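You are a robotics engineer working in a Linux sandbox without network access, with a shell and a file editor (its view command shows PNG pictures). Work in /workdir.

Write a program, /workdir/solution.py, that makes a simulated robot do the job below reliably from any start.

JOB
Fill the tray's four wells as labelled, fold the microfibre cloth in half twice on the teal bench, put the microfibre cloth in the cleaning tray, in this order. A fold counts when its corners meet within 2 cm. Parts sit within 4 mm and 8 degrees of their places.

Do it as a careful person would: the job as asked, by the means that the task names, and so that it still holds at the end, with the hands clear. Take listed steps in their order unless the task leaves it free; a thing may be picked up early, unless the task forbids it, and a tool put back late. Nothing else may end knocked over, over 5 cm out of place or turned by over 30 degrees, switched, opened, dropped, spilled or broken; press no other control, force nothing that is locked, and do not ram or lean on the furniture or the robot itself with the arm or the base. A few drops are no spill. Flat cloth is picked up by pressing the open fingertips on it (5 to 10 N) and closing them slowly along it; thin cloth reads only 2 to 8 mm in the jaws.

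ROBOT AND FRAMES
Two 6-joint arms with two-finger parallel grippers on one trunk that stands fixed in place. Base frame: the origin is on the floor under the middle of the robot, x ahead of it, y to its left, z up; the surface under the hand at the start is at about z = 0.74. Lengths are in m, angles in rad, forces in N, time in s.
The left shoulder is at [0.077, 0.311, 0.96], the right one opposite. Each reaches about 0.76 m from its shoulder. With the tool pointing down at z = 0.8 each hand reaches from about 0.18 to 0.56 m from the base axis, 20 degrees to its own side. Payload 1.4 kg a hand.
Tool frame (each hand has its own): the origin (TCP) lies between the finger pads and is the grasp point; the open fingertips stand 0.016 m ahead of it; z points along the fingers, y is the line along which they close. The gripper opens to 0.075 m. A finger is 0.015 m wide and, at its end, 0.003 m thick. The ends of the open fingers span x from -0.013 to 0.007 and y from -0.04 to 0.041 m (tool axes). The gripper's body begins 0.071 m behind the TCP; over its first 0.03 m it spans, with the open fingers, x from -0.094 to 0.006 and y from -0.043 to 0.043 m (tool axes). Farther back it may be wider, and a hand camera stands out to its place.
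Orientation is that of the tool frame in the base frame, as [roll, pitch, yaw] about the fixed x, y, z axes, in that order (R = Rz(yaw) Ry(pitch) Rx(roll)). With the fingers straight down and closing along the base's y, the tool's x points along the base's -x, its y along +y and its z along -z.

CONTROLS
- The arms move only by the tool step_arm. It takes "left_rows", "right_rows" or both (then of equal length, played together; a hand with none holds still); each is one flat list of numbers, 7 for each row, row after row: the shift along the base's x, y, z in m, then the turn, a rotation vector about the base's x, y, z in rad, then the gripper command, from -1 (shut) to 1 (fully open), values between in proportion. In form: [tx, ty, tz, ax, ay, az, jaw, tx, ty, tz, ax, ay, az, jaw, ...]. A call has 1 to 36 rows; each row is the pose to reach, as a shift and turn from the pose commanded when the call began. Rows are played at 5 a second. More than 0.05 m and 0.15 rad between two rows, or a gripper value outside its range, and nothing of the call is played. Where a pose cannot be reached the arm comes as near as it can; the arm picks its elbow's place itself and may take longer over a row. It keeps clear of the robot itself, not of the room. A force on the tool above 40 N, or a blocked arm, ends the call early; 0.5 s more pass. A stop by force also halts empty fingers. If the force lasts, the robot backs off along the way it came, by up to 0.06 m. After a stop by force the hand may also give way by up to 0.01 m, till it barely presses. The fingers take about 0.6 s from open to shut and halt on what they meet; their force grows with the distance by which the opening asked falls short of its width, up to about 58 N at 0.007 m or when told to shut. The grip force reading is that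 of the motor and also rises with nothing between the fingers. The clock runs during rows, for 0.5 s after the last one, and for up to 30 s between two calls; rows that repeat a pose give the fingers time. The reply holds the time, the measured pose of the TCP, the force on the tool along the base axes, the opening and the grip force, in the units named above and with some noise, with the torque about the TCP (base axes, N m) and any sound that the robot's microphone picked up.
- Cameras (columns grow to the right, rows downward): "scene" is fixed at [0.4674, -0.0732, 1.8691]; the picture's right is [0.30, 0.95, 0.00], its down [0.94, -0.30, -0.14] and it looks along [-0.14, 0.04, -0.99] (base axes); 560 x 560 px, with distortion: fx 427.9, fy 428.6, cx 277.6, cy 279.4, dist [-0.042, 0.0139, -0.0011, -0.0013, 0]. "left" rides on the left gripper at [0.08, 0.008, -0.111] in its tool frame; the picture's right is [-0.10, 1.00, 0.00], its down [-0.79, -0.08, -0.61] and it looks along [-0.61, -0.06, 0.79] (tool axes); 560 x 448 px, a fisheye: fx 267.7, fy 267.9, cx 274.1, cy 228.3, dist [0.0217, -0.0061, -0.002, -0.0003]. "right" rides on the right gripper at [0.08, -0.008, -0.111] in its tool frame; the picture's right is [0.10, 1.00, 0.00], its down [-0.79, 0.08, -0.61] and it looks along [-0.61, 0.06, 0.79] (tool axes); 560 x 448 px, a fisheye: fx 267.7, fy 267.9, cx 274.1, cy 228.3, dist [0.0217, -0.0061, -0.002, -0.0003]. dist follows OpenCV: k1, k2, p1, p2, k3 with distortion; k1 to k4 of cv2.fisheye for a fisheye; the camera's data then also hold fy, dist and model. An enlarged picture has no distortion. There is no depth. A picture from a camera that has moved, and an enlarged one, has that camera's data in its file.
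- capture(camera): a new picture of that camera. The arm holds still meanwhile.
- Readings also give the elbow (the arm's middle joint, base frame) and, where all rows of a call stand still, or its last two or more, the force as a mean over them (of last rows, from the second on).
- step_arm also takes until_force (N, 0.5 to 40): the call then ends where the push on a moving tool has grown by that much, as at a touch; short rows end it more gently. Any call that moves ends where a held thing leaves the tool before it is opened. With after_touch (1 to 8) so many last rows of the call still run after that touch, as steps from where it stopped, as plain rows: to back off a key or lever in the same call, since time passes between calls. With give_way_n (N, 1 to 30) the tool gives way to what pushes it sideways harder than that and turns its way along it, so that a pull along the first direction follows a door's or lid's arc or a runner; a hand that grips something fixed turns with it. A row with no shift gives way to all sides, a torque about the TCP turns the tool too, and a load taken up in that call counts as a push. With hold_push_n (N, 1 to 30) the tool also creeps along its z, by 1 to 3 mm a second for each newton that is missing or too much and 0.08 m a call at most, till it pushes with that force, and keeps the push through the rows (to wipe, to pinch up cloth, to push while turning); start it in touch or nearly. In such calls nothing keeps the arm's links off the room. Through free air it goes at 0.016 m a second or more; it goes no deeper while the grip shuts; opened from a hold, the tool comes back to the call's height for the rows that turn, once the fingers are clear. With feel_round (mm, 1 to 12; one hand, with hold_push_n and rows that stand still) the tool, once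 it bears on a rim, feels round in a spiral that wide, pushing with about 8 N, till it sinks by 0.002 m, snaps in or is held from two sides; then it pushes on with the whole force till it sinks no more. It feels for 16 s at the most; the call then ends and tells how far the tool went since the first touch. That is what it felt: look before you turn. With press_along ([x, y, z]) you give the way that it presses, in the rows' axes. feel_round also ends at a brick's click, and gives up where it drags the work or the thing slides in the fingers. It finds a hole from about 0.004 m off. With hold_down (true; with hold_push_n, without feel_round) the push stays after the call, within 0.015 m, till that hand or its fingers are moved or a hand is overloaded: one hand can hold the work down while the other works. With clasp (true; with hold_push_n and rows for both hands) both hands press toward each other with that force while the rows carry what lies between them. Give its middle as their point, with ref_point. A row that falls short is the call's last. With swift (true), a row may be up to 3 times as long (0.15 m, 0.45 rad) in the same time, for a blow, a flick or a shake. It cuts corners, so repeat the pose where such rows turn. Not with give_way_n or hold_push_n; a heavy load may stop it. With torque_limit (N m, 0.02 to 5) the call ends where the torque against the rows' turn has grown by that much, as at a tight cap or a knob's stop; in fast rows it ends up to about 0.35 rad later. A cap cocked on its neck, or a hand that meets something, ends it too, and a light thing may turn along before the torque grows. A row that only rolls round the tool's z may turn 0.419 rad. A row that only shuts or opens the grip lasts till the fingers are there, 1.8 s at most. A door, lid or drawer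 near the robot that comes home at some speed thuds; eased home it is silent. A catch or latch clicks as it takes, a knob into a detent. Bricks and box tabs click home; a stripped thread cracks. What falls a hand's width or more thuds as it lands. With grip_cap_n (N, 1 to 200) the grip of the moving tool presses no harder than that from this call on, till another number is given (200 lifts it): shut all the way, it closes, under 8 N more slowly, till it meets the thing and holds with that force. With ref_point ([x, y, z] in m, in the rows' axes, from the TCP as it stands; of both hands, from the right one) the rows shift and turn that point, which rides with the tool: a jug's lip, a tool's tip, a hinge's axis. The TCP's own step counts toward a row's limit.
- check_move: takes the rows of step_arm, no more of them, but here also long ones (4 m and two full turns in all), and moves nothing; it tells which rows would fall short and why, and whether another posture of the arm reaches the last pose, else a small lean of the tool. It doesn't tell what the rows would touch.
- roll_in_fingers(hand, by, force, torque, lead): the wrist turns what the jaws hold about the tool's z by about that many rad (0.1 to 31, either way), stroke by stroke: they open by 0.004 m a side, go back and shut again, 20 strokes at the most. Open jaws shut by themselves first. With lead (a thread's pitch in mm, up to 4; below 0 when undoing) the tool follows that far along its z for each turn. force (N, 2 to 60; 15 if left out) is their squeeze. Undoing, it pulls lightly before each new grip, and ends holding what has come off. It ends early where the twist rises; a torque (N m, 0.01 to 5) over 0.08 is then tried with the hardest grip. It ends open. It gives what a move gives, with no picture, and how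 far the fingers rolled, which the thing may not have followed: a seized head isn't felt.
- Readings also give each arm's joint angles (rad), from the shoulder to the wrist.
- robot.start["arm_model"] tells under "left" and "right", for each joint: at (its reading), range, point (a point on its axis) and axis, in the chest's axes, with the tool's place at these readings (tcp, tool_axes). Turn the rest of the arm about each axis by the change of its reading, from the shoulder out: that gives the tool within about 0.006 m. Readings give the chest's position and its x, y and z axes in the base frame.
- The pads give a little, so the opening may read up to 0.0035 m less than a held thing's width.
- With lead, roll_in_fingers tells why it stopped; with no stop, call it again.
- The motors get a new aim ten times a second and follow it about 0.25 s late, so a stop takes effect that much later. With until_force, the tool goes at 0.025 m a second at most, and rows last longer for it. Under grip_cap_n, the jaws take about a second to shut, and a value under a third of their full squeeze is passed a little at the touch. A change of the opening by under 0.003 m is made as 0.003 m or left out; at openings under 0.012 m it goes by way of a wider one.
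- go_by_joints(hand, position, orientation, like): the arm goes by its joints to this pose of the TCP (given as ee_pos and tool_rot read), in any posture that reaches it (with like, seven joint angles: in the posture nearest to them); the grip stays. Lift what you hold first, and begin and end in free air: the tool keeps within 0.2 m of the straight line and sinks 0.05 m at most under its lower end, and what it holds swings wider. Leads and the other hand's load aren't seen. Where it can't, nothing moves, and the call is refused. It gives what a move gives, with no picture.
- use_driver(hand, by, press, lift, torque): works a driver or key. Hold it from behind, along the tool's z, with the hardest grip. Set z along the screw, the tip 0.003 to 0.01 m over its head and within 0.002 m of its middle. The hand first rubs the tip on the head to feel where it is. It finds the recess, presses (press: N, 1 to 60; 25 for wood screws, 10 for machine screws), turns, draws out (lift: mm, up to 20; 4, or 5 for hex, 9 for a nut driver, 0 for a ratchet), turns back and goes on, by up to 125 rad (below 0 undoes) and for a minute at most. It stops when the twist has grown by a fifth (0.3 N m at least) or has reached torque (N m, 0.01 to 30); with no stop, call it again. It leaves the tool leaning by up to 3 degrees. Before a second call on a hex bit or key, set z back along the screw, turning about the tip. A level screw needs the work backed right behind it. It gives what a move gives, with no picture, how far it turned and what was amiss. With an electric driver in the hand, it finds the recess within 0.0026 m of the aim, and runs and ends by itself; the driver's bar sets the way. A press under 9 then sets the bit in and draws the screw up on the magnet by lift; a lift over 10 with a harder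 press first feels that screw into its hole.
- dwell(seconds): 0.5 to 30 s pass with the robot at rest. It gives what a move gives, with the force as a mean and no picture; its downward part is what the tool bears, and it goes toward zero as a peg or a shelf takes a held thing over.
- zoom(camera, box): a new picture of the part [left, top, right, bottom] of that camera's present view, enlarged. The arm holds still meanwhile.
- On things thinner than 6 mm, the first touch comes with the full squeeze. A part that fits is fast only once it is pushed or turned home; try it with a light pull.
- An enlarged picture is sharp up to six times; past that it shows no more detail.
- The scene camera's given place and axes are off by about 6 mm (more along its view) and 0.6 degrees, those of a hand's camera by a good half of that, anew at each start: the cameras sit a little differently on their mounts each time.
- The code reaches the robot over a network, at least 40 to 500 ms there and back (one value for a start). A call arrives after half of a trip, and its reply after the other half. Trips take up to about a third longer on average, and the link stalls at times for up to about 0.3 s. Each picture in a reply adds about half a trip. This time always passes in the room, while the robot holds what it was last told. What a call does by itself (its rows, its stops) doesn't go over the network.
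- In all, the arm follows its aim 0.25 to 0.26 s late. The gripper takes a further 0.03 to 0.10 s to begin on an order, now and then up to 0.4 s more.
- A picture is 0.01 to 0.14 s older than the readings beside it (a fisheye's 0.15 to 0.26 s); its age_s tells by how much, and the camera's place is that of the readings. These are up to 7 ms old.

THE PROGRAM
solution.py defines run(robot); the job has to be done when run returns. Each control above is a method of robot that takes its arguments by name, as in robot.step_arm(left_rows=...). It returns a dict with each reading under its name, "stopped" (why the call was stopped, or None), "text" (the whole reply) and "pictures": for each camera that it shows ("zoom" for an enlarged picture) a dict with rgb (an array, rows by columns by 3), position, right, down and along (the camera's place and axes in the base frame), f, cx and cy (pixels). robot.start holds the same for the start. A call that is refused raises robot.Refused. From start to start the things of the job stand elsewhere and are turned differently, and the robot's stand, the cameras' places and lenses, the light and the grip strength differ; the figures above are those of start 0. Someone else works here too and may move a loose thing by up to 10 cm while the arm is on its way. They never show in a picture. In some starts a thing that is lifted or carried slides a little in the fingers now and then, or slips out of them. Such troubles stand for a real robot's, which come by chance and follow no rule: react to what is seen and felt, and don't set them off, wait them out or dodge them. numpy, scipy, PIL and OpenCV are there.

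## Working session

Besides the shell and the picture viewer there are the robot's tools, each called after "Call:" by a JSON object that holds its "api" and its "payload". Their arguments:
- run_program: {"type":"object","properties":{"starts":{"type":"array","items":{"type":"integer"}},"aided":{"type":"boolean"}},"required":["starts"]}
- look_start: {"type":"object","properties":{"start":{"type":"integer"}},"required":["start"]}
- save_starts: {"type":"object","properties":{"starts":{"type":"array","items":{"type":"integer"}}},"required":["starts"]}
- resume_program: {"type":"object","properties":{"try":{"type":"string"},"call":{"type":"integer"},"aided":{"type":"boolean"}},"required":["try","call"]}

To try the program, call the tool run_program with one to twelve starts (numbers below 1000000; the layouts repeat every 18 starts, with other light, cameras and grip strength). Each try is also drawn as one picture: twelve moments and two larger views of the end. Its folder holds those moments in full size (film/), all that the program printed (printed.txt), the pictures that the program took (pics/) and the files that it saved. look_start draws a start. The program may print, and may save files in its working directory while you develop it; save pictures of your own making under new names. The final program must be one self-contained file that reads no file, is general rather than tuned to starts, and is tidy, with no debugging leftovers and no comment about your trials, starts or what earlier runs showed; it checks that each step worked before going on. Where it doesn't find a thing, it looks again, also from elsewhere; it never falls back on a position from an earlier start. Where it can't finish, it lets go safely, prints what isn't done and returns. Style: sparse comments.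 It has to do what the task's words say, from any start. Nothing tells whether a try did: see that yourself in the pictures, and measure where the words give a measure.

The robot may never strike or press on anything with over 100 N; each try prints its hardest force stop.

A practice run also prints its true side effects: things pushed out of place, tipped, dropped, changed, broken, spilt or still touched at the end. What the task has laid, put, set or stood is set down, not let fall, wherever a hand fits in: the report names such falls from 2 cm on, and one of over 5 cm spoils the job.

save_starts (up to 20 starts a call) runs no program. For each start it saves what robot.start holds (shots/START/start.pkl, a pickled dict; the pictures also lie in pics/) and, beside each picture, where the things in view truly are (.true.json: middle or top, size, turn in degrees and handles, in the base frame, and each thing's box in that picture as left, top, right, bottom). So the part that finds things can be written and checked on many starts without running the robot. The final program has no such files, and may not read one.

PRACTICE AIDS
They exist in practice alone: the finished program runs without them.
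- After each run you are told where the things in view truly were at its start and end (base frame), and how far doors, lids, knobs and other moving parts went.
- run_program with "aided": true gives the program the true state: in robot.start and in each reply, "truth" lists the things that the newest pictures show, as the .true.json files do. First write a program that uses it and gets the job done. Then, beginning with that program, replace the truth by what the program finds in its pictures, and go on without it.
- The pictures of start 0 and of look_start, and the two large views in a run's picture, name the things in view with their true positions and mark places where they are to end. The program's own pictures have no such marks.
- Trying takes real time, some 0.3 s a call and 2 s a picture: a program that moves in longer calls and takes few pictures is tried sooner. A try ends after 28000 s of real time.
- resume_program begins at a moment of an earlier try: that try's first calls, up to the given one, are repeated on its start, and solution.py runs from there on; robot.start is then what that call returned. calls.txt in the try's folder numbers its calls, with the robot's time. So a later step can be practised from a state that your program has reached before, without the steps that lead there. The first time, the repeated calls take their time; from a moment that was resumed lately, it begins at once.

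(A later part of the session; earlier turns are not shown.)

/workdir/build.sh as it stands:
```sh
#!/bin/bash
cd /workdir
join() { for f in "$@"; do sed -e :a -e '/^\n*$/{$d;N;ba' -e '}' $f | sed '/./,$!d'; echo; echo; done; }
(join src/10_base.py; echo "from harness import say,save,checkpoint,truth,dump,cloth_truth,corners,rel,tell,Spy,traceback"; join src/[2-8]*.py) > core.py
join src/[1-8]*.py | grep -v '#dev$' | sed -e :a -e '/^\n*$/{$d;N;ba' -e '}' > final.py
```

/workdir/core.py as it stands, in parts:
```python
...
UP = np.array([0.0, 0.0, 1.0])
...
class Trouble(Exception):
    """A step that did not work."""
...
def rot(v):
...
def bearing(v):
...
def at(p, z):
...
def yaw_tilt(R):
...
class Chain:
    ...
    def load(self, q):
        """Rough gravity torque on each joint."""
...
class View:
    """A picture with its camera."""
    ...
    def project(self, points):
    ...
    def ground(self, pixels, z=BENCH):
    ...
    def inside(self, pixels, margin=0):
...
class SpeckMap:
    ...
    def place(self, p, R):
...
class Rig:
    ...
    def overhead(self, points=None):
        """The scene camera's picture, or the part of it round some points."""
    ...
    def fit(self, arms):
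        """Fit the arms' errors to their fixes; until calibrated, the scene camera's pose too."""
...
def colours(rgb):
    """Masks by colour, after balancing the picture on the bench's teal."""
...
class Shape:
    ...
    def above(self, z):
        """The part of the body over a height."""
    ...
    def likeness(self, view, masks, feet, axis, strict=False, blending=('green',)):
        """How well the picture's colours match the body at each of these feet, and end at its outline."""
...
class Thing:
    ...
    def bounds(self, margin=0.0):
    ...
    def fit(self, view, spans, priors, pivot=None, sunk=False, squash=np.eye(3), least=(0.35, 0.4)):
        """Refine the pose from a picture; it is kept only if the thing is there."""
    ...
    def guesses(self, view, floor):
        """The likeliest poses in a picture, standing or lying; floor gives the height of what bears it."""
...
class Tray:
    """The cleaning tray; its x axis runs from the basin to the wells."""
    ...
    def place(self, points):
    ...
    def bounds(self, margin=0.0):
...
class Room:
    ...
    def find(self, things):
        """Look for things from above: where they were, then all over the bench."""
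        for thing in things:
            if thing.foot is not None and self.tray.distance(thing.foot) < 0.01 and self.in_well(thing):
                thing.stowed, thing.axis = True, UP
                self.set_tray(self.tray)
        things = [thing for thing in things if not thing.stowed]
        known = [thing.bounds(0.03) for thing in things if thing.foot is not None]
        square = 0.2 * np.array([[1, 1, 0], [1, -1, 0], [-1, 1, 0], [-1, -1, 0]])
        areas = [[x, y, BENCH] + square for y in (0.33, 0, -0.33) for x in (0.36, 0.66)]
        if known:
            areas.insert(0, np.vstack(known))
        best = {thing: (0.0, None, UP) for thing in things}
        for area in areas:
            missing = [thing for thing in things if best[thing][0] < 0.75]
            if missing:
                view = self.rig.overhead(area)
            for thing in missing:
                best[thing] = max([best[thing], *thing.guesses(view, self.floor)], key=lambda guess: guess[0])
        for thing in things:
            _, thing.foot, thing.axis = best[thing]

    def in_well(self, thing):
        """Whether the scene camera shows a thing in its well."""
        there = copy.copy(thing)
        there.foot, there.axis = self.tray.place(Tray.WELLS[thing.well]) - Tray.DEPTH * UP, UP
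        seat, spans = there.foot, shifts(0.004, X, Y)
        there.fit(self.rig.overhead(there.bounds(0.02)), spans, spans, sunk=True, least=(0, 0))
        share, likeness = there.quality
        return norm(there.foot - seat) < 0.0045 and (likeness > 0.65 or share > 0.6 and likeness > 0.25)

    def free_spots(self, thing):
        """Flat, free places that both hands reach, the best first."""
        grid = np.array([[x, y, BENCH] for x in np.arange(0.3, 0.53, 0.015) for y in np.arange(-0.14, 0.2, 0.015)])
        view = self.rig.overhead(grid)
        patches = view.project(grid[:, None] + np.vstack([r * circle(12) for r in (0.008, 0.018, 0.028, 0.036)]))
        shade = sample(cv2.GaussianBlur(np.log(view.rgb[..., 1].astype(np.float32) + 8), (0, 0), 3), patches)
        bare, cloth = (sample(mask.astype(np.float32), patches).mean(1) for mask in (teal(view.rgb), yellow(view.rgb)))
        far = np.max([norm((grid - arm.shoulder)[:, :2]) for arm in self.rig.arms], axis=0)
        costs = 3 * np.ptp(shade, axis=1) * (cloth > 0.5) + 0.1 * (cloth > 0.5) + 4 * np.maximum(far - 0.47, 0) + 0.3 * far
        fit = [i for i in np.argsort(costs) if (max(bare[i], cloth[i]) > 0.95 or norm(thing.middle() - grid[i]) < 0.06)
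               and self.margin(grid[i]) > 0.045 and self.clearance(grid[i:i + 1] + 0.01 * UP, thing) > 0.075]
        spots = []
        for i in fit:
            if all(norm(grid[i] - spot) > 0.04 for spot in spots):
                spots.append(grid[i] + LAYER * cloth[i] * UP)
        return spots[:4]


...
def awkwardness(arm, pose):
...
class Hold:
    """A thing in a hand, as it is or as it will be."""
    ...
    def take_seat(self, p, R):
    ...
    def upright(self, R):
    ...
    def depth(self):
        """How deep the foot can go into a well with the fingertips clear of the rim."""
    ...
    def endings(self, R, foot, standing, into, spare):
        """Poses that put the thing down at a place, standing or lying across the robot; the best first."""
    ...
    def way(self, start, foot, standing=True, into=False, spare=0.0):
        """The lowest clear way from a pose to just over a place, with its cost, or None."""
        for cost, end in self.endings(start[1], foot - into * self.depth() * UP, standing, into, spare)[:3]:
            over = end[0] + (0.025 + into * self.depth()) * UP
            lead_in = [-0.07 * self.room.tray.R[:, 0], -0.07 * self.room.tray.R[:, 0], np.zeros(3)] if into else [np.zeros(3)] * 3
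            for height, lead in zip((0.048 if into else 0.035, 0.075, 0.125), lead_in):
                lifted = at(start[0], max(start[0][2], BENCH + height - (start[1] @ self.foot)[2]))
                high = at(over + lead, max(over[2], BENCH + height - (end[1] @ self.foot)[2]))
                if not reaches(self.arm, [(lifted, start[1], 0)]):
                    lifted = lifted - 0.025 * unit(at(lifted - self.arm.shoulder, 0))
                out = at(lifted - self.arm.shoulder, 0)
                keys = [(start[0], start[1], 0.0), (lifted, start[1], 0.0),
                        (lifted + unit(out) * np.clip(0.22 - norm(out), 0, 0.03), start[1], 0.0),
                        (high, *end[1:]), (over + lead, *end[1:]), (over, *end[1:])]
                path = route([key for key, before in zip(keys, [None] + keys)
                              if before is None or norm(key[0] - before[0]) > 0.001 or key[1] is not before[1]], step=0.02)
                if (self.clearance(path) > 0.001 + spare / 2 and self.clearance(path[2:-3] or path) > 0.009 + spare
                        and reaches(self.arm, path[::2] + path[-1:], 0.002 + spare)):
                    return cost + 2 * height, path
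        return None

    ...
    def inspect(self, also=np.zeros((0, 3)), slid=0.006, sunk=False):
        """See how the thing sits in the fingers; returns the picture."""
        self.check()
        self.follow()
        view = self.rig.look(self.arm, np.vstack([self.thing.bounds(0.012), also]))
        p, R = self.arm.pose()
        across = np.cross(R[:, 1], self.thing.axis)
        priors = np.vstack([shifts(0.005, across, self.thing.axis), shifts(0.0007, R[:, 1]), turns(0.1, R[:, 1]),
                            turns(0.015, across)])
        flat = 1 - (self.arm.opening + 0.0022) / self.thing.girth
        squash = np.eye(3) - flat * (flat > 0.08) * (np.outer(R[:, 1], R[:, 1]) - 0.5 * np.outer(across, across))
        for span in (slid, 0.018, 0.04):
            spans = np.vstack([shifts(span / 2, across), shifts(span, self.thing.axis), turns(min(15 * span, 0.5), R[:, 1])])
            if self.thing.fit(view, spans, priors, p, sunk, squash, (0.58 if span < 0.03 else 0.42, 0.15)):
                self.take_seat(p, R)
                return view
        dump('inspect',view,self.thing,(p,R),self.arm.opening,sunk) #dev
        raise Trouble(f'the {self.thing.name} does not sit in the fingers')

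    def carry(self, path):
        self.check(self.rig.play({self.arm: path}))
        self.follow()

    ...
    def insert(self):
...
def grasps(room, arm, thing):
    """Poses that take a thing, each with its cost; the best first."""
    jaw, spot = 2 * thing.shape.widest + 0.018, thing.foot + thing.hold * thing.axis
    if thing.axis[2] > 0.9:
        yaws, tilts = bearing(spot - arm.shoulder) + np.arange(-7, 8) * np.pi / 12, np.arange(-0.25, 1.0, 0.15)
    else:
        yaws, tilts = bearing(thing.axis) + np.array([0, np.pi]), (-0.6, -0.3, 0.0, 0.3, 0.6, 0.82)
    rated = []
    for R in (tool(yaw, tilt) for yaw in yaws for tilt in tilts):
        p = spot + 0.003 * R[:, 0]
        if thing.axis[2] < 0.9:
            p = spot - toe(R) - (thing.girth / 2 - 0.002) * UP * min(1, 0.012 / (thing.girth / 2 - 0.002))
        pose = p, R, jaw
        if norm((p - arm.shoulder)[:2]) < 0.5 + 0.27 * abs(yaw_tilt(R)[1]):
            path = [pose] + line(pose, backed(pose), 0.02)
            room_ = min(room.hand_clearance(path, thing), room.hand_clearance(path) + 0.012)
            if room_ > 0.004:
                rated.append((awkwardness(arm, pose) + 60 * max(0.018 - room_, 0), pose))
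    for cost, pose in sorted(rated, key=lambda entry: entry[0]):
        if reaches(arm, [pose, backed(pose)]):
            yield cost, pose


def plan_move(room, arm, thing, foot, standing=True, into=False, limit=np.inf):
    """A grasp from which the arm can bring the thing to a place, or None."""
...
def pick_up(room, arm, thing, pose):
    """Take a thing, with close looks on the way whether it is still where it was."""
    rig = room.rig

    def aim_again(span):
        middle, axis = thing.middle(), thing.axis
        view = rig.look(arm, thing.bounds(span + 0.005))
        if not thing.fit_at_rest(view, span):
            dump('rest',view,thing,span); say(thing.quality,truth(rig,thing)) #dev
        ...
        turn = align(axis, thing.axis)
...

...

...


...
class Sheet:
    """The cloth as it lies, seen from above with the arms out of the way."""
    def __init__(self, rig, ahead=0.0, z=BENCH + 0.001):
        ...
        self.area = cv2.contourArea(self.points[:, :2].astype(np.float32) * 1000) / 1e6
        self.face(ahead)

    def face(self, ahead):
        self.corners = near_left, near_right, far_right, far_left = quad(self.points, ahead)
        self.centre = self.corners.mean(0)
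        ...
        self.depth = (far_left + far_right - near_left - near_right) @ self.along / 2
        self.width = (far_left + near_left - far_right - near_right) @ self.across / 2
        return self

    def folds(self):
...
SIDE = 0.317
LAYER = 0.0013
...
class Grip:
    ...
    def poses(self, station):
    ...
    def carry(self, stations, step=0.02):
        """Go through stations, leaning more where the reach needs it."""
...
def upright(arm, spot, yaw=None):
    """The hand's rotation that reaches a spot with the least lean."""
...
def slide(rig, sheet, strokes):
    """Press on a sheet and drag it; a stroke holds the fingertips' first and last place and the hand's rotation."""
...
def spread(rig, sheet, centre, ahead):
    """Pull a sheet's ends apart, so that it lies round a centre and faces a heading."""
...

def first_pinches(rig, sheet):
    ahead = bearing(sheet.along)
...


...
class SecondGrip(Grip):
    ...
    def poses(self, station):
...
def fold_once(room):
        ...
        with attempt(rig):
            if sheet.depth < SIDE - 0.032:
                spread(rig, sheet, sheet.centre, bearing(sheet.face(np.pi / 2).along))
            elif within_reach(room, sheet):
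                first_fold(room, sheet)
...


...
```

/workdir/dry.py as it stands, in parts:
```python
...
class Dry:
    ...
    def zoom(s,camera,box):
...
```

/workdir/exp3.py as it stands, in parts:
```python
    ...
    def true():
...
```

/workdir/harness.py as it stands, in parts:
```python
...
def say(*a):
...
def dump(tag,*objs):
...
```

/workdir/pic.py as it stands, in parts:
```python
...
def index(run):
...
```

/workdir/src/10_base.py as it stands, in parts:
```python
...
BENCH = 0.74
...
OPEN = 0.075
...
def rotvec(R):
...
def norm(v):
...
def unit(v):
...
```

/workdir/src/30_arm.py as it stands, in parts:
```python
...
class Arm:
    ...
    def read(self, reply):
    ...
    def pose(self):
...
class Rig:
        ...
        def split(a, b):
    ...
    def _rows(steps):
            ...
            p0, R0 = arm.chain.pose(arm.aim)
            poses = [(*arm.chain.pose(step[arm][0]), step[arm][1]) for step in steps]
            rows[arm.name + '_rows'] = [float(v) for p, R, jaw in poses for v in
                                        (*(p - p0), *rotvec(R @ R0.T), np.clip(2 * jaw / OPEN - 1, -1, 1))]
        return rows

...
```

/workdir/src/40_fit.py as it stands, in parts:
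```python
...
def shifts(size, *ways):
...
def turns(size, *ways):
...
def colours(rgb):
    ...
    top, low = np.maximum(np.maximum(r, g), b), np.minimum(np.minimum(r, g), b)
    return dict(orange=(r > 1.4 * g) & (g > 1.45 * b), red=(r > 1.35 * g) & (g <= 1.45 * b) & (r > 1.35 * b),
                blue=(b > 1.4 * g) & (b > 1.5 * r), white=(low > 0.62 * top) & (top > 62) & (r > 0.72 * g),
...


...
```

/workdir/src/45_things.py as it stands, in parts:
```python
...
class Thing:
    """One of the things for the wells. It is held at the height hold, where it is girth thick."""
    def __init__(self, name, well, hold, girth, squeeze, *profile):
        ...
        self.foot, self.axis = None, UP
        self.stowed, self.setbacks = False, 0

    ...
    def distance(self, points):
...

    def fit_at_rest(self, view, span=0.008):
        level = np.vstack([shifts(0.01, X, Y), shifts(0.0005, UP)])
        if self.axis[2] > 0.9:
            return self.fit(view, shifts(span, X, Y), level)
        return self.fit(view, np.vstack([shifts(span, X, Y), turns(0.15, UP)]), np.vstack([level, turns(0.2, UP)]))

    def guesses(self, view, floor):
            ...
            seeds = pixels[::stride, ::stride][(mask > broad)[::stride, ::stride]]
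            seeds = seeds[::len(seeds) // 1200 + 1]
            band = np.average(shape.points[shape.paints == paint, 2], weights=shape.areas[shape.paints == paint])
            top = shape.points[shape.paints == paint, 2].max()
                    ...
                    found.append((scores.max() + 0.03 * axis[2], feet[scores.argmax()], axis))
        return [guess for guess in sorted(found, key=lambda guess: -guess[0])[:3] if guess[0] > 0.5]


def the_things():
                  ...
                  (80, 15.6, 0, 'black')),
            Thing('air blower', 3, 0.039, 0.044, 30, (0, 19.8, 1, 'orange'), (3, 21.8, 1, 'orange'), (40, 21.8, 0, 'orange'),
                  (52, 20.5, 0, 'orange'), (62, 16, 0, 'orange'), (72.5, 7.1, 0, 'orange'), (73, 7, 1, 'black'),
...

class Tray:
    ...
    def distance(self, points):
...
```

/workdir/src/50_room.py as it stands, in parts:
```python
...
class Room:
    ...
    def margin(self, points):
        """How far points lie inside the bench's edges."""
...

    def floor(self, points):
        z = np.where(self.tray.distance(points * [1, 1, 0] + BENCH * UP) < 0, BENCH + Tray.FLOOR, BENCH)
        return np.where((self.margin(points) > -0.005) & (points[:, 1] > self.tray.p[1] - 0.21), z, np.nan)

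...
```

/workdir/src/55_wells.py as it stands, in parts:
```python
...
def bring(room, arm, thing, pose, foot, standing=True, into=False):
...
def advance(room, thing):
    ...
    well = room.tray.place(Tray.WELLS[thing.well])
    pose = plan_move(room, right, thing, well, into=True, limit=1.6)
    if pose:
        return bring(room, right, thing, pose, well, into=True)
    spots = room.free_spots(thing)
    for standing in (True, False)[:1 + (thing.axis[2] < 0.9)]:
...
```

View /workdir/tmp/m.png

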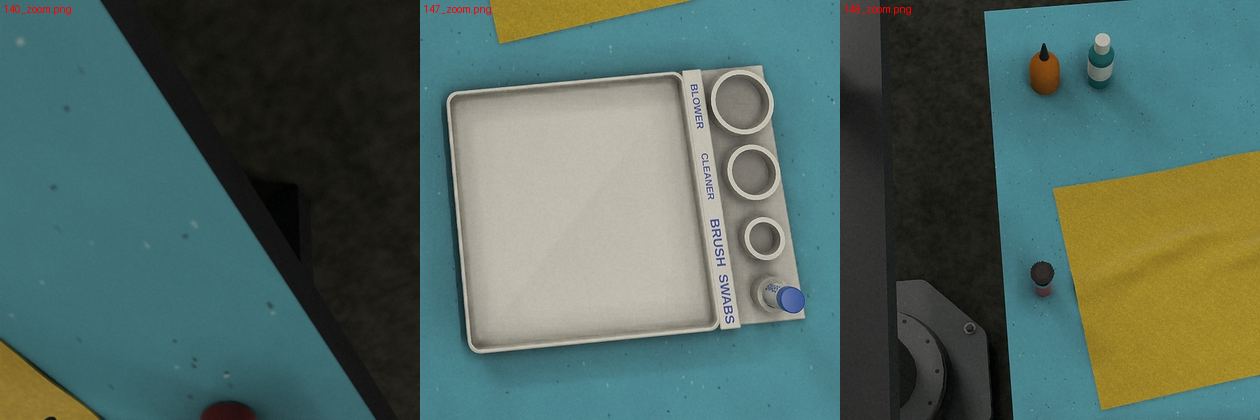

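```bash
cd /workdir && cat > t22.py <<'EOF'
from core import *
import pickle,json,sys
from PIL import Image
def pic(f):
    j=json.load(open(f[:-4]+'.json')); j['rgb']=np.array(Image.open(f).convert('RGB')); return View(j)
if __name__=='__main__':
    room=pickle.load(open('runs/164_start402/cp_s2.pkl','rb')); th=room.things[1]
    v=pic('runs/164_start402/pics/148_zoom.png'); v.p,v.R=room.rig.map.p,room.rig.map.R
    for g in th.guesses(v,room.floor): print(g)
    m=colours(v.rgb); ft=np.array([[0.351,-0.006,0.74]]); print(th.shape.likeness(v,m,ft,UP))
    u=v.project(ft[0]+0.03*UP).astype(int); print(u); 
    c=v.rgb[u[1]-45:u[1]+35,u[0]-40:u[0]+40]; ov=np.dstack([m['red'],m['orange'],m['black']])[u[1]-45:u[1]+35,u[0]-40:u[0]+40].astype(np.uint8)*255
    print(v.rgb[u[1]-6:u[1]+22:2,u[0]])
    cv2.imwrite('tmp/m.png',cv2.resize(np.hstack([c,ov]),None,fx=5,fy=5,interpolation=0)[...,::-1])
EOF
python t22.py; ls shots | wc -l; ls t*.py
```

```text
(np.float64(0.8021061071170981), array([ 0.2918, -0.1715,  0.74  ]), array([0., 0., 1.]))
(np.float64(0.7925735819796791), array([ 0.2924, -0.1698,  0.74  ]), array([0., 0., 1.]))
(np.float64(0.5085086186081602), array([ 0.3528, -0.0179,  0.74  ]), array([0., 0., 1.]))
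[0.7349]
[270 375]
[[49 47 43]
 [43 40 36]
 [40 37 35]
 [37 34 31]
 [35 36 32]
 [16 19 16]
 [ 0 20 24]
 [45 80 85]
 [59 53 57]
 [75 51 52]
 [72 49 51]
 [66 46 48]
 [60 46 50]
 [45 43 46]]
18
t1.py
t10.py
t11.py
t12.py
t2.py
t20.py
t21.py
t22.py
t3.py
t4.py
t5.py
t6.py
t7.py
t8.py
t9.py
```

View /workdir/tmp/m.png

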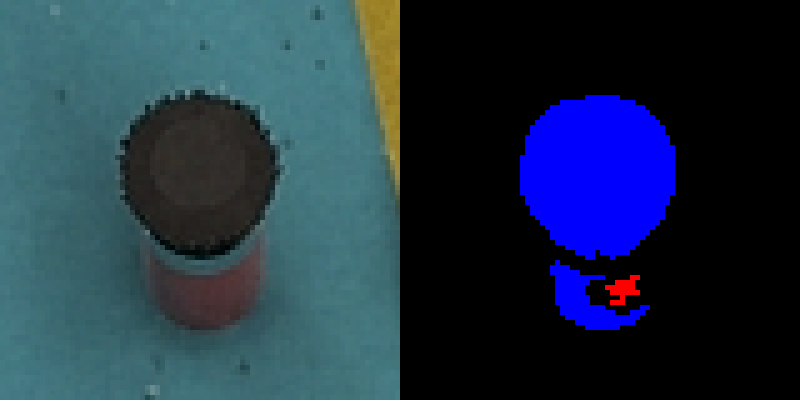

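```bash
cd /workdir && for s in 401 406; do grep "CHECKPOINT s" runs/164_start$s/dev.txt | tr '\n' ';' | sed 's/CHECKPOINT//g'; echo; ls runs/164_start$s/pics | grep "scene.png" | tr '\n' ' '; echo; done; python - <<'EOF'
import glob,json,numpy as np
for s in (401,406):
    last=None
    for f in sorted(glob.glob(f'/workdir/runs/164_start{s}/pics/*.true.json')):
        j=json.load(open(f)); j=j if isinstance(j,list) else j.get('things',j)
        for t in j:
            if t['name']=='microfibre cloth':
                c=np.round(np.array(t['own_corners'])[:,:2]*1e3)
                if last is None or np.abs(c-last).max()>4: print(s,f[-22:],c.ravel()); last=c
EOF
ls runs/164_start401/pics | head -8; ls runs/164_start401/film
```

```text
 s0 call 38 t 44.6; s1 call 63 t 88.6; s2 call 73 t 88.6; s3 call 103 t 191.7; s4 call 143 t 264.6; s5 call 174 t 325.4; s6 call 214 t 399.6; s7 call 247 t 464.1; s8 call 276 t 520.8; s9 call 313 t 584.8; s10 call 324 t 584.8; s11 call 335 t 584.8; s12 call 346 t 584.8;
000_scene.png 003_scene.png 043_scene.png 068_scene.png 080_scene.png 275_scene.png 355_scene.png 366_scene.png 377_scene.png 388_scene.png 
 s0 call 37 t 44.7; s1 call 67 t 109.1; s2 call 94 t 164.1; s3 call 122 t 220.3; s4 call 146 t 272.1; s5 call 169 t 321.5; s6 call 194 t 369.4; s7 call 222 t 423.1; s8 call 249 t 468.6; s9 call 279 t 540.7; s10 call 300 t 580.0; s11 call 321 t 621.6; s12 call 360 t 694.3;
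000_scene.png 003_scene.png 042_scene.png 201_scene.png 228_scene.png 258_scene.png 341_scene.png 363_scene.png 404_scene.png 455_scene.png 
000_left.json
000_left.png
000_right.json
000_right.png
000_scene.json
000_scene.png
003_scene.json
003_scene.png
00_0s.png
01_22s.png
02_54s.png
03_82s.png
04_100s.png
05_174s.png
06_226s.png
07_325s.png
08_410s.png
09_491s.png
10_731s.png
11_779s.png
```

```bash
cd /workdir && P=runs/164_start401/pics; Q=runs/164_start406/pics; ls $P | grep png | awk -F_ '$1>=243 && $1<=276' | tr '\n' ' '; echo; ls $Q | grep png | awk -F_ '$1>=200 && $1<=260' | tr '\n' ' '; sed -n 214,235p runs/164_start401/calls.txt | tr '\n' ';'; python mont.py tmp/m.png 4 0.6 $P/080_scene.png $P/275_scene.png $Q/228_scene.png $Q/258_scene.png
```

```text
243_zoom.png 244_zoom.png 245_zoom.png 246_zoom.png 247_zoom.png 248_zoom.png 252_left.png 253_zoom.png 255_zoom.png 261_zoom.png 275_scene.png 276_zoom.png 
201_scene.png 202_zoom.png 203_zoom.png 206_right.png 207_zoom.png 209_zoom.png 228_scene.png 229_zoom.png 230_zoom.png 231_zoom.png 234_left.png 235_zoom.png 237_zoom.png 246_zoom.png 258_scene.png 259_zoom.png 260_zoom.png 214 408.1 s zoom;215 410.1 s zoom;216 413.2 s check_move;217 419.1 s step_arm;218 419.2 s capture;219 419.6 s zoom;220 421.3 s step_arm;221 421.4 s zoom;222 422.7 s step_arm;223 425.4 s step_arm;224 428.1 s step_arm;225 434.7 s step_arm;226 434.9 s zoom;227 441.5 s step_arm;228 443.2 s step_arm;229 444.3 s step_arm;230 445.4 s step_arm;231 446.7 s step_arm;232 449.4 s step_arm;233 450.7 s step_arm;234 452.1 s step_arm;235 454.0 s step_arm;
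```

View /workdir/tmp/m.png

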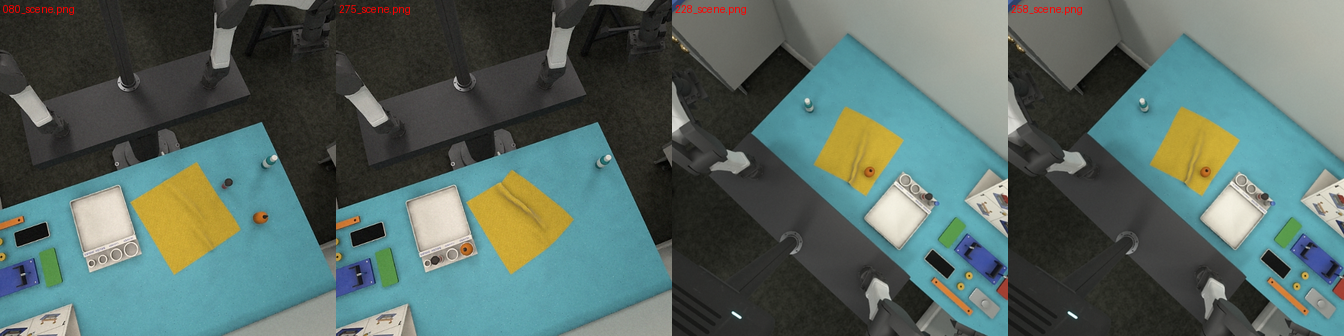

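```bash
cd /workdir && python - <<'EOF'
import glob,json,numpy as np
from PIL import Image
import cv2
ims=[]
for s in (401,406):
    row=[]
    for f in sorted(glob.glob(f'runs/164_start{s}/pics/*zoom.json')):
        j=json.load(open(f)); n=int(f.split('/')[-1][:3])
        if j['position'][2]>1.5 and 36<n<262:
            im=np.array(Image.open(f[:-5]+'.png').convert('RGB'))
            y=(im[...,2]<0.6*im[...,1])&(im[...,0]>im[...,1])
            if y.mean()>0.12:
                im=cv2.resize(im,(220,220),interpolation=cv2.INTER_AREA); cv2.putText(im,'%d %d'%(s,n),(2,14),0,0.5,(255,0,0)); row.append(im)
    row=row[:12]
    while len(row)%6: row.append(0*row[0])
    ims+=[np.hstack(row[i:i+6]) for i in range(0,len(row),6)]
cv2.imwrite('tmp/m.png',np.vstack(ims)[...,::-1])
EOF
```

```text
(no output)
```

View /workdir/tmp/m.png

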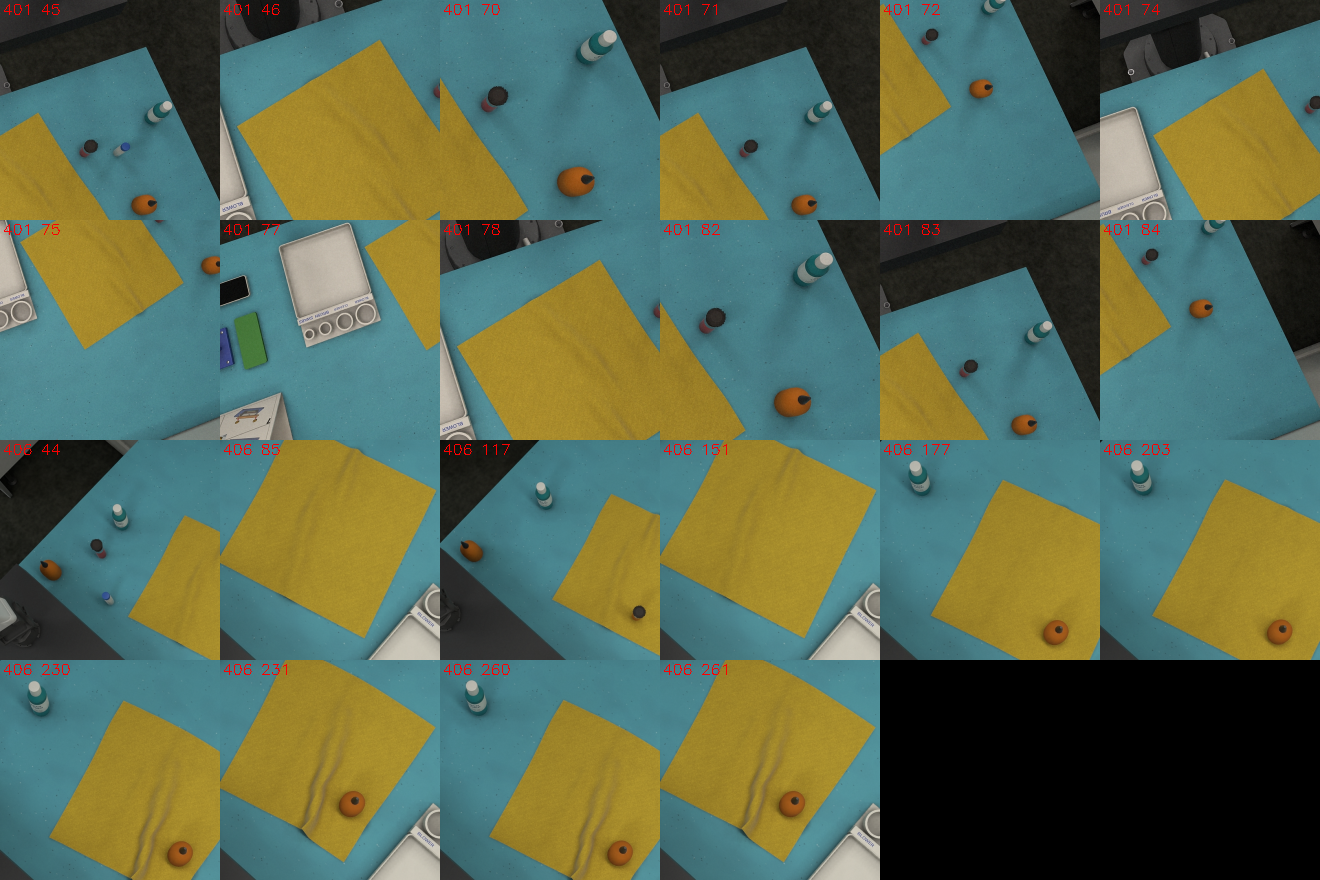

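```bash
cd /workdir && python - <<'EOF'
import glob,json,numpy as np
from PIL import Image
import cv2
row=[]
for f in sorted(glob.glob(f'runs/164_start401/pics/*.json')):
    j=json.load(open(f)); n=int(f.split('/')[-1][:3])
    if 86<n<262 and 'true' not in f:
        im=np.array(Image.open(f[:-5]+'.png').convert('RGB'))
        y=(im[...,2]<0.6*im[...,1])&(im[...,0]>im[...,1])&(im[...,0]<1.4*im[...,1])
        if y.mean()>0.1:
            im=cv2.resize(im,(220,220),interpolation=cv2.INTER_AREA); cv2.putText(im,'%d'%(n),(2,14),0,0.5,(255,0,0)); row.append(im)
row=row[-12:]
while len(row)%6: row.append(0*row[0])
cv2.imwrite('tmp/m.png',np.vstack([np.hstack(row[i:i+6]) for i in range(0,len(row),6)])[...,::-1])
EOF
```

```text
(no output)
```

View /workdir/tmp/m.png

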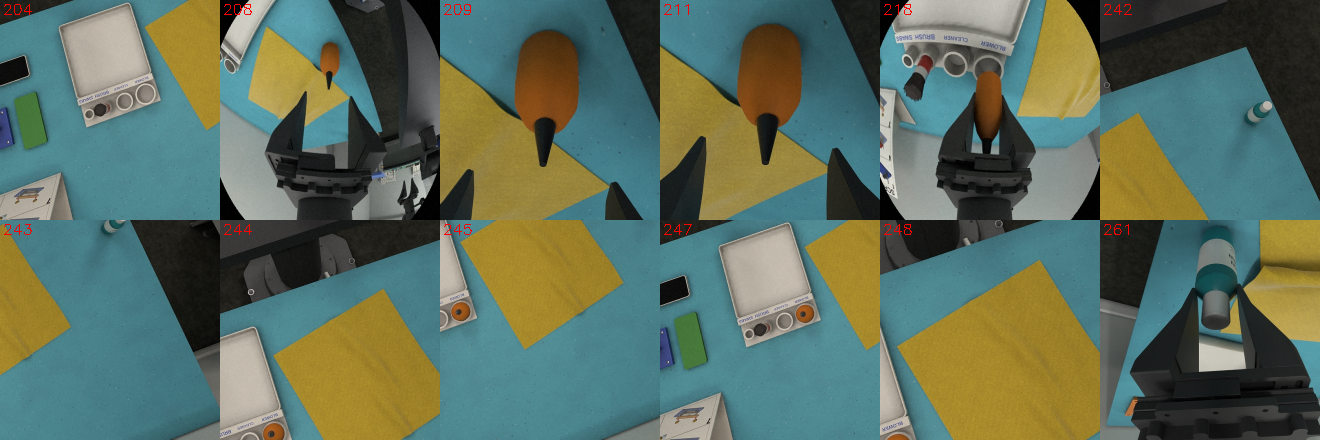

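```bash
cd /workdir && cat > ed.py <<'EOF'
def edit(path,*pairs):
    t=open(path).read()
    for a,b in pairs:
        assert a in t,(path,a)
        t=t.replace(a,b,1)
    open(path,'w').write(t)
def cut(path,a,b,new=''):
    s=open(path).read(); i=s.index(a); j=s.index(b,i) if b else len(s)
    open(path,'w').write(s[:i]+new+s[j:])
EOF
python - <<'EOF'
from ed import *
edit('src/30_arm.py',("""            poses = [(*arm.chain.pose(step[arm][0]), step[arm][1]) for step in steps]
            rows[arm.name + '_rows'] = [float(v) for p, R, jaw in poses for v in
                                        (*(p - p0), *rotvec(R @ R0.T), np.clip(2 * jaw / OPEN - 1, -1, 1))]
""","""            turn, values = np.zeros(3), []
            for aim, jaw in (step[arm] for step in steps):
                p, R = arm.chain.pose(aim)
                short = rotvec(R @ R0.T)
                turn = min(short, short - 2 * np.pi * unit(short), key=lambda way: norm(way - turn))
                values += [*(p - p0), *turn, np.clip(2 * jaw / OPEN - 1, -1, 1)]
            rows[arm.name + '_rows'] = [float(v) for v in values]
"""))
edit('src/40_fit.py',("red=(r > 1.35 * g) & (g <= 1.45 * b) & (r > 1.35 * b)","red=(r > 1.25 * g) & (g <= 1.45 * b) & (r > 1.25 * b)"))
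edit('src/45_things.py',("Thing('air blower', 3, 0.039,","Thing('air blower', 3, 0.041,"),
("    def fit_at_rest(self, view, span=0.008):\n","    def fit_at_rest(self, view, span=0.008, least=(0.35, 0.4)):\n"),
("shifts(span, X, Y), level)","shifts(span, X, Y), level, least=least)"),
("np.vstack([level, turns(0.2, UP)]))","np.vstack([level, turns(0.2, UP)]), least=least)"),
("""            seeds = seeds[::len(seeds) // 1200 + 1]
""","""            seeds = seeds[np.isfinite(floor(view.ground(seeds, BENCH + shape.height / 2), 0.02))]
            seeds = seeds[::len(seeds) // 1200 + 1]
"""),
("""        return [guess for guess in sorted(found, key=lambda guess: -guess[0])[:3] if guess[0] > 0.5]
""","""        poses = []
        for score, foot, axis in sorted(found, key=lambda guess: -guess[0]):
            if score > 0.4 and all(norm(foot - p) > 0.015 or axis @ a < 0.9 for p, a in poses):
                poses.append((foot, axis))
        return poses[:4]

    def rated(self, view, foot, axis):
        \"\"\"How well a guess fits a picture by outline and colour, and the pose that it comes to.\"\"\"
        there = copy.copy(self)
        there.foot, there.axis = foot, axis
        there.fit_at_rest(view, least=(0, -1))
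        return sum(there.quality), there.foot, there.axis
"""))
edit('src/50_room.py',("""    def floor(self, points):
""","""    def floor(self, points, slack=0.0):
        \"\"\"The height of what would bear a thing, or nan where none of them can be.\"\"\"
"""),("(self.margin(points) > -0.005) & (points[:, 1] > self.tray.p[1] - 0.21)","(self.margin(points) > -slack) & (points[:, 1] > self.tray.p[1] - 0.21 - slack)"))
EOF
./build.sh; cat > t23.py <<'EOF'
from t22 import *
import glob,re
from multiprocessing import Pool
def one(r):
    room=pickle.load(open(r+'/cp_s0.pkl','rb')); out=[]
    room.things=the_things()
    fs=[f for f in sorted(glob.glob(r+'/pics/*zoom.png')) if int(f.split('/')[-1][:3])>36]
    tr={}
    for l in open(r+'/dev.txt'):
        m=re.match(r'(?:== (\w+ \w+)).*true \[([^]]*)\]',l)
        if m: tr.setdefault(m.group(1),[]).append(np.array(m.group(2).split(),float)/1e3)
    n=0
    for f in fs:
        v=pic(f)
        if v.p[2]<1.5 or v.f[0]>1800: continue
        n+=1
        if n>9: break
        v.p,v.R=room.rig.map.p,room.rig.map.R
        for th in room.things:
            for ft,ax in th.guesses(v,room.floor):
                s,ft,ax=th.rated(v,ft,ax); mid=ft+ax*th.shape.height/2
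                ok=any(norm(mid-t)<0.008 for t in tr.get(th.name,[]))
                out.append((th.name,ok,s,f[5:],np.round(mid*1e3),ax[2]>0.9,room.tray.distance(ft)<0.005,v.inside(v.project(mid),25)))
    return out,np.round(room.margin(np.array([room.tray.p[0]-0.192,0,0]))*1e3)
res=Pool(4).map(one,sorted(glob.glob('runs/164_*')+glob.glob('runs/142_*')))
print([r[1] for r in res]); res=sum([r[0] for r in res],[]); pickle.dump(res,open('tmp/res.pkl','wb'))
for name in ('swab tube','dust brush','air blower','screen cleaner'):
    a=[r for r in res if r[0]==name and not r[6] and r[7]]
    print(name,'true',np.round(np.percentile([r[2] for r in a if r[1]],[0,5,20,50]),2),len([r for r in a if r[1]]))
    for r in sorted([r for r in a if not r[1]],key=lambda r:-r[2])[:4]: print('    false %.2f'%r[2],*r[3:6])
    for r in sorted([r for r in a if r[1]],key=lambda r:r[2])[:2]: print('    low %.2f'%r[2],*r[3:6])
EOF
nproc; time OMP_NUM_THREADS=1 python t23.py
```

```text
2
[np.float64(15.0), np.float64(15.0), np.float64(16.0), np.float64(14.0), np.float64(13.0), np.float64(30.0), np.float64(13.0), np.float64(16.0), np.float64(13.0), np.float64(10.0), np.float64(14.0), np.float64(5.0)]
swab tube true [1.83 1.84 1.87 1.93] 23
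    false 1.36 164_start401/pics/044_zoom.png [ 558. -357.  749.] False
    false 1.25 142_start226/pics/097_zoom.png [427. 382. 779.] True
    false 1.24 142_start236/pics/044_zoom.png [238. 268. 749.] False
    false 1.24 142_start226/pics/124_zoom.png [427. 383. 779.] True
    low 1.83 142_start249/pics/045_zoom.png [465. 149. 779.] True
    low 1.84 142_start240/pics/045_zoom.png [420. 186. 779.] True
dust brush true [0.95 1.6  1.68 1.74] 35
    false 1.28 142_start236/pics/044_zoom.png [239. 396. 752.] False
    false 1.23 142_start236/pics/044_zoom.png [227. 414. 752.] False
    false 1.21 164_start402/pics/093_zoom.png [715. 335. 752.] False
    false 1.21 142_start245/pics/044_zoom.png [246. 434. 752.] False
    low 0.95 142_start226/pics/124_zoom.png [377. -48. 780.] True
    low 1.57 142_start238/pics/167_zoom.png [330.   0. 780.] True
air blower true [1.8  1.86 1.89 1.91] 57
    false 1.31 164_start401/pics/075_zoom.png [615. 294. 762.] False
    false 1.20 164_start402/pics/123_zoom.png [379. 276. 762.] False
    false 1.19 142_start238/pics/167_zoom.png [396. 446. 762.] False
    false 1.17 142_start226/pics/124_zoom.png [216. 371. 762.] False
    low 1.80 142_start226/pics/155_zoom.png [205. 398. 792.] True
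    low 1.81 142_start226/pics/124_zoom.png [205. 398. 792.] True
screen cleaner true [1.51 1.6  1.72 1.81] 54
    false 0.94 142_start245/pics/044_zoom.png [262. 496. 758.] False
    false 0.91 142_start238/pics/044_zoom.png [243. 427. 758.] False
    false 0.91 142_start238/pics/167_zoom.png [244. 430. 758.] False
    false 0.90 142_start245/pics/111_zoom.png [264. 496. 758.] False
    low 1.51 164_start400/pics/295_zoom.png [385.   3. 794.] True
    low 1.52 164_start400/pics/294_zoom.png [385.   3. 794.] True
real	4m40.561s
user	8m18.258s
sys	0m28.856s
```

```bash
cd /workdir && python - <<'EOF'
from ed import *
cut('src/50_room.py',"        known = [thing.bounds(0.03)","    def in_well(",'''        best = {thing: (1.2, None, UP) for thing in things}
        for thing in things:
            if thing.foot is not None:
                view = self.rig.overhead(thing.bounds(0.03))
                best[thing] = max(best[thing], thing.rated(view, thing.foot, thing.axis), key=lambda guess: guess[0])
        square = 0.2 * np.array([[1, 1, 0], [1, -1, 0], [-1, 1, 0], [-1, -1, 0]])
        for area in ([x, y, BENCH] + square for y in (0.33, 0, -0.33) for x in (0.36, 0.66)):
            missing = [thing for thing in things if best[thing][0] < 1.5]
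            if missing:
                view = self.rig.overhead(area)
            for thing in missing:
                guesses = [thing.rated(view, *pose) for pose in thing.guesses(view, self.floor)]
                best[thing] = max([best[thing], *guesses], key=lambda guess: guess[0])
        for thing in things:
            _, thing.foot, thing.axis = best[thing]
        say('found',*['%.2f'%b[0] for b in best.values()]) #dev

''')
edit('src/50_room.py',("(self.margin(points) > -slack)","(self.margin(points) > 0.005 - slack)"),
("""4 * np.maximum(far - 0.47, 0) + 0.3 * far
""","""4 * np.maximum(far - 0.47, 0) + 0.3 * far
        costs += 7 * np.maximum(0.115 - self.margin(grid), 0)
"""))
cut('src/55_wells.py',"        for span in (slid, 0.018, 0.04):","    def carry(",'''        for span in (slid, 0.018, 0.008):
            spans = np.vstack([shifts(span / 2, across), shifts(span, self.thing.axis), turns(15 * span, R[:, 1])])
            least = [(0.58, 0.15)] if span != 0.008 or span is slid else [(0.42, 0.15), (0.3, 0.7)]
            if any(self.thing.fit(view, spans, priors, p, sunk, squash, pair) for pair in least):
                pass
''')
cut('src/55_wells.py',"        for span in (slid, 0.018, 0.008):","    def carry(",'''
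        def fits(span, least):
            spans = np.vstack([shifts(span / 2, across), shifts(span, self.thing.axis), turns(15 * span, R[:, 1])])
            return self.thing.fit(view, spans, priors, p, sunk, squash, least)

        if not (fits(slid, (0.58, 0.15)) or fits(0.018, (0.58, 0.15))):
            self.thing.foot, self.thing.axis = self.slipped(view, sunk)
            say('slipped',np.round((self.thing.foot-p)@R*1e3)) #dev
            if not (fits(0.008, (0.42, 0.15)) or fits(0.008, (0.3, 0.7))):
                dump('inspect',view,self.thing,(p,R),self.arm.opening,sunk) #dev
                raise Trouble(f'the {self.thing.name} does not sit in the fingers')
        self.take_seat(p, R)
        return view

    def slipped(self, view, sunk):
        """The pose that the colours speak for, of all to which the thing can have slid or swung in the fingers."""
        thing, masks, (p, R), found = self.thing, colours(view.rgb), self.arm.pose(), []
        masks['red'] = masks['orange'] = masks['red'] | masks['orange']
        shape, slides = thing.shape.above(Tray.DEPTH + 0.003) if sunk else thing.shape, np.linspace(-0.04, 0.02, 21)
        for swing in np.linspace(-0.45, 0.45, 7):
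            axis = rot(swing * R[:, 1]) @ thing.axis
            feet = p + rot(swing * R[:, 1]) @ (thing.foot - p) + slides[:, None] * axis
            scores = shape.likeness(view, masks, feet, axis, blending=('green', 'black')) - 0.2 * abs(swing) - np.abs(slides)
            found.append((scores.max(), feet[scores.argmax()], axis))
        return max(found, key=lambda guess: guess[0])[1:]

''')
edit('src/55_wells.py',("(0.048 if into else 0.035, 0.075, 0.125)","(0.048 if into else 0.042, 0.075, 0.125)"),
("""        pose = p, R, jaw
        if norm((p - arm.shoulder)[:2]) < 0.5 + 0.27 * abs(yaw_tilt(R)[1]):
""","""        pose, top = (p, R, jaw), (thing.foot + thing.shape.height * thing.axis - p) @ R
        palm = 1.0 if top[0] > 0.012 else top[2] + 0.0605
        if palm > 0 and norm((p - arm.shoulder)[:2]) < 0.5 + 0.27 * abs(yaw_tilt(R)[1]):
"""),
("rated.append((awkwardness(arm, pose) + 60 * max(0.018 - room_, 0), pose))","rated.append((awkwardness(arm, pose) + 60 * (max(0.018 - room_, 0) + max(0.004 - palm, 0)), pose))"))
t=open('src/55_wells.py').read().replace('room_','gap'); open('src/55_wells.py','w').write(t)
edit('src/70_fold.py',("def first_pinches(",'''def smooth(rig, sheet):
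    """Pull the open cloth's shorter diagonal straight."""
    near_left, near_right, far_right, far_left = sheet.corners
    ends = min((near_left, far_right), (far_left, near_right), key=lambda pair: norm(pair[0] - pair[1]))
    way, slack, strokes = unit(ends[0] - ends[1]), np.sqrt(2) * SIDE - norm(ends[0] - ends[1]), {}
    for arm, end in zip(rig.arms, ends):
        pull = arm.side * (slack / 2 + 0.008) * way
        spots = at(end, BENCH + LAYER) - np.arange(0.04, 0.16, 0.01)[:, None] * arm.side * way
        spot = next((p for p in spots if norm((p + pull - arm.shoulder)[:2]) < 0.6 and (p + pull)[0] > 0.29), spots[-1])
        strokes[arm] = spot, spot + pull, upright(arm, max(spot, spot + pull, key=lambda p: norm(p - arm.shoulder)))
    slide(rig, sheet, strokes)


def first_pinches('''),
("""    rig = room.rig
    for _ in range(9):
        sheet = Sheet(rig)""","""    rig, smoothings = room.rig, 0
    for _ in range(12):
        sheet = Sheet(rig)"""),
("""            if sheet.depth < SIDE - 0.032:
                spread(rig, sheet, sheet.centre, bearing(sheet.face(np.pi / 2).along))
""","""            if norm(sheet.corners - np.roll(sheet.corners, 1, 0)).min() < SIDE - 0.021 - 0.004 * smoothings:
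                smoothings += 1
                smooth(rig, sheet)
"""))
edit('src/60_sheet.py',("""        self.face(ahead)

    def face(self, ahead):
""",""),("""@ self.across / 2
        return self
""","""@ self.across / 2
"""))
EOF
./build.sh; cat > t21.py <<'EOF'
from core import *
import pickle,glob,sys,types
for f in sorted(glob.glob('runs/164_*/dump_*inspect.pkl')):
    view,th,(p,R),op,sunk=pickle.load(open(f,'rb'))
    h=Hold.__new__(Hold); h.thing=th; h.arm=types.SimpleNamespace(pose=lambda:(p,R),opening=op); h.rig=types.SimpleNamespace(look=lambda *a:view); h.take_seat(p,R); s0=h.foot
    import core; core.dump=lambda *a:None; core.say=lambda *a:None
    try: h.inspect(sunk=sunk); r='ok'
    except Trouble: r='no'
    print(f[-32:],r,np.round(th.quality,2),np.round(s0*1e3),np.round((th.foot-p)@R*1e3,1),np.round(np.degrees(th.axis@R),1))
EOF
python t21.py; python - <<'EOF'
import sys; sys.path.insert(0,'/workdir')
from core import *
import pickle,types
room=pickle.load(open('/workdir/runs/164_start406/cp_s4.pkl','rb')); th=room.things[2]
for c,(p,R,j) in list(grasps(room,room.rig.right,th))[:6]: print(round(c,2),np.round(yaw_tilt(R),2))
room.rig.allows=lambda *a:True
p,R,j=plan_move(room,room.rig.right,th,room.tray.place(Tray.WELLS[3]),into=True,limit=1.6); print(yaw_tilt(R))
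EOF
```

```text
/164_start400/dump_0_inspect.pkl no [0.39 0.58] [43. 10. 29.] [40.3  9.5 18.1] [-50.1  -1.8 -27.7]
/164_start400/dump_1_inspect.pkl no [0.37 0.6 ] [19.  9. 43.] [11.7  9.2 43.3] [-20.5  -1.  -53.5]
/164_start400/dump_2_inspect.pkl ok [0.53 0.81] [ 3.  6. 40.] [ 6.4  3.3 36.5] [-10.7   1.6 -56.3]
/164_start400/dump_3_inspect.pkl ok [0.52 0.72] [-10.  -2.  59.] [-12.4  -1.5  37.4] [ 15.4   1.8 -55.2]
/164_start401/dump_0_inspect.pkl ok [0.54 0.77] [ 9.  1. 59.] [  9.9   1.2 101.9] [ -5.8  -0.4 -57. ]
/164_start406/dump_0_inspect.pkl ok [0.38 0.8 ] [ 7.  5. 40.] [ 6.   3.6 32.8] [ -6.4  -0.1 -56.9]
/164_start406/dump_1_inspect.pkl no [0.32 0.7 ] [ 9. -2. 58.] [ 9.4 -2.2 59.1] [-11.2   0.1 -56.2]
/164_start406/dump_2_inspect.pkl no [0.35 0.67] [11. -2. 36.] [11.7 -1.9 36.7] [-21.1  -0.2 -53.3]
/164_start406/dump_3_inspect.pkl no [0.29 0.55] [ 1. -3. 55.] [20.1 -3.1 58.5] [-26.6   1.7 -50.7]
0.36 [0.67 0.5 ]
0.44 [0.94 0.5 ]
0.44 [0.41 0.5 ]
0.45 [0.67 0.65]
0.52 [1.2 0.5]
0.52 [0.15 0.5 ]Traceback (most recent call last):
  File "<stdin>", line 7, in <module>
TypeError: cannot unpack non-iterable NoneType object
```

```bash
cd /workdir && cat > t24.py <<'EOF'
import sys; sys.path.insert(0,'/workdir')
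from core import *
import pickle,types
room=pickle.load(open('/workdir/runs/164_start406/cp_s4.pkl','rb')); th=room.things[2]; arm=room.rig.right
well=room.tray.place(Tray.WELLS[3]); print(th.foot,th.hold,well)
th.hold=0.041
for c,pose in list(grasps(room,arm,th))[:14]:
    h=Hold(room,arm,th,pose); e=h.endings(pose[1],well-h.depth()*UP,True,True,0.005); w=h.way(pose,well,True,True,0.005)
    print(round(c,2),np.round(yaw_tilt(pose[1]),2),[(round(a,2),round(yaw_tilt(b[1])[0],2)) for a,b in e[:3]],w and round(w[0],2))
EOF
python t24.py
```

```text
[ 0.377  -0.0465  0.74  ] 0.039 [ 0.462  -0.1927  0.7675]
0.3 [0.67 0.5 ] [(np.float64(1.16), np.float64(0.15)), (np.float64(1.23), np.float64(-0.11)), (np.float64(1.28), np.float64(0.41))] 1.26
0.34 [0.67 0.35] [(np.float64(1.01), np.float64(0.15)), (np.float64(1.08), np.float64(-0.11)), (np.float64(1.13), np.float64(0.41))] 1.11
0.38 [0.94 0.5 ] [(np.float64(1.16), np.float64(0.15)), (np.float64(1.23), np.float64(-0.11)), (np.float64(1.28), np.float64(0.41))] 1.26
0.38 [0.41 0.5 ] [(np.float64(1.16), np.float64(0.15)), (np.float64(1.23), np.float64(-0.11)), (np.float64(1.28), np.float64(0.41))] 1.26
0.42 [0.94 0.35] [(np.float64(1.01), np.float64(0.15)), (np.float64(1.08), np.float64(-0.11)), (np.float64(1.13), np.float64(0.41))] 1.11
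0.42 [0.41 0.35] [(np.float64(1.01), np.float64(0.15)), (np.float64(1.08), np.float64(-0.11)), (np.float64(1.13), np.float64(0.41))] 1.11
0.45 [0.67 0.65] [(np.float64(1.29), np.float64(0.15)), (np.float64(1.36), np.float64(-0.11)), (np.float64(1.41), np.float64(0.41))] 1.38
0.46 [0.15 0.5 ] [(np.float64(1.16), np.float64(0.15)), (np.float64(1.23), np.float64(-0.11)), (np.float64(1.28), np.float64(0.41))] 1.26
0.46 [1.2 0.5] [(np.float64(1.16), np.float64(0.15)), (np.float64(1.23), np.float64(-0.11)), (np.float64(1.28), np.float64(0.41))] 1.26
0.5 [1.2  0.35] [(np.float64(1.01), np.float64(0.15)), (np.float64(1.08), np.float64(-0.11)), (np.float64(1.13), np.float64(0.41))] 1.11
0.5 [0.15 0.35] [(np.float64(1.01), np.float64(0.15)), (np.float64(1.08), np.float64(-0.11)), (np.float64(1.13), np.float64(0.41))] 1.11
0.53 [0.94 0.65] [(np.float64(1.29), np.float64(0.15)), (np.float64(1.36), np.float64(-0.11)), (np.float64(1.41), np.float64(0.41))] 1.38
0.53 [0.41 0.65] [(np.float64(1.29), np.float64(0.15)), (np.float64(1.36), np.float64(-0.11)), (np.float64(1.41), np.float64(0.41))] 1.38
0.54 [-0.11  0.5 ] [(np.float64(1.16), np.float64(0.15)), (np.float64(1.23), np.float64(-0.11)), (np.float64(1.28), np.float64(0.41))] 1.26
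```

```bash
cd /workdir && python - <<'EOF'
from ed import *
edit('src/55_wells.py',("into=True, limit=1.6)","into=True, limit=1.7 + 0.5 * thing.moves)"),
("""                if pose:
                    return bring(room, arm, thing, pose, spot, standing)""","""                if pose:
                    thing.moves += 1
                    return bring(room, arm, thing, pose, spot, standing)"""),
("fits(0.008, (0.3, 0.7))","fits(0.008, (0.3, 0.66))"))
edit('src/45_things.py',("self.stowed, self.setbacks = False, 0","self.stowed, self.moves, self.setbacks = False, 0, 0"))
EOF
./build.sh; python -c "import final,core"
```

```text
(no output)
```

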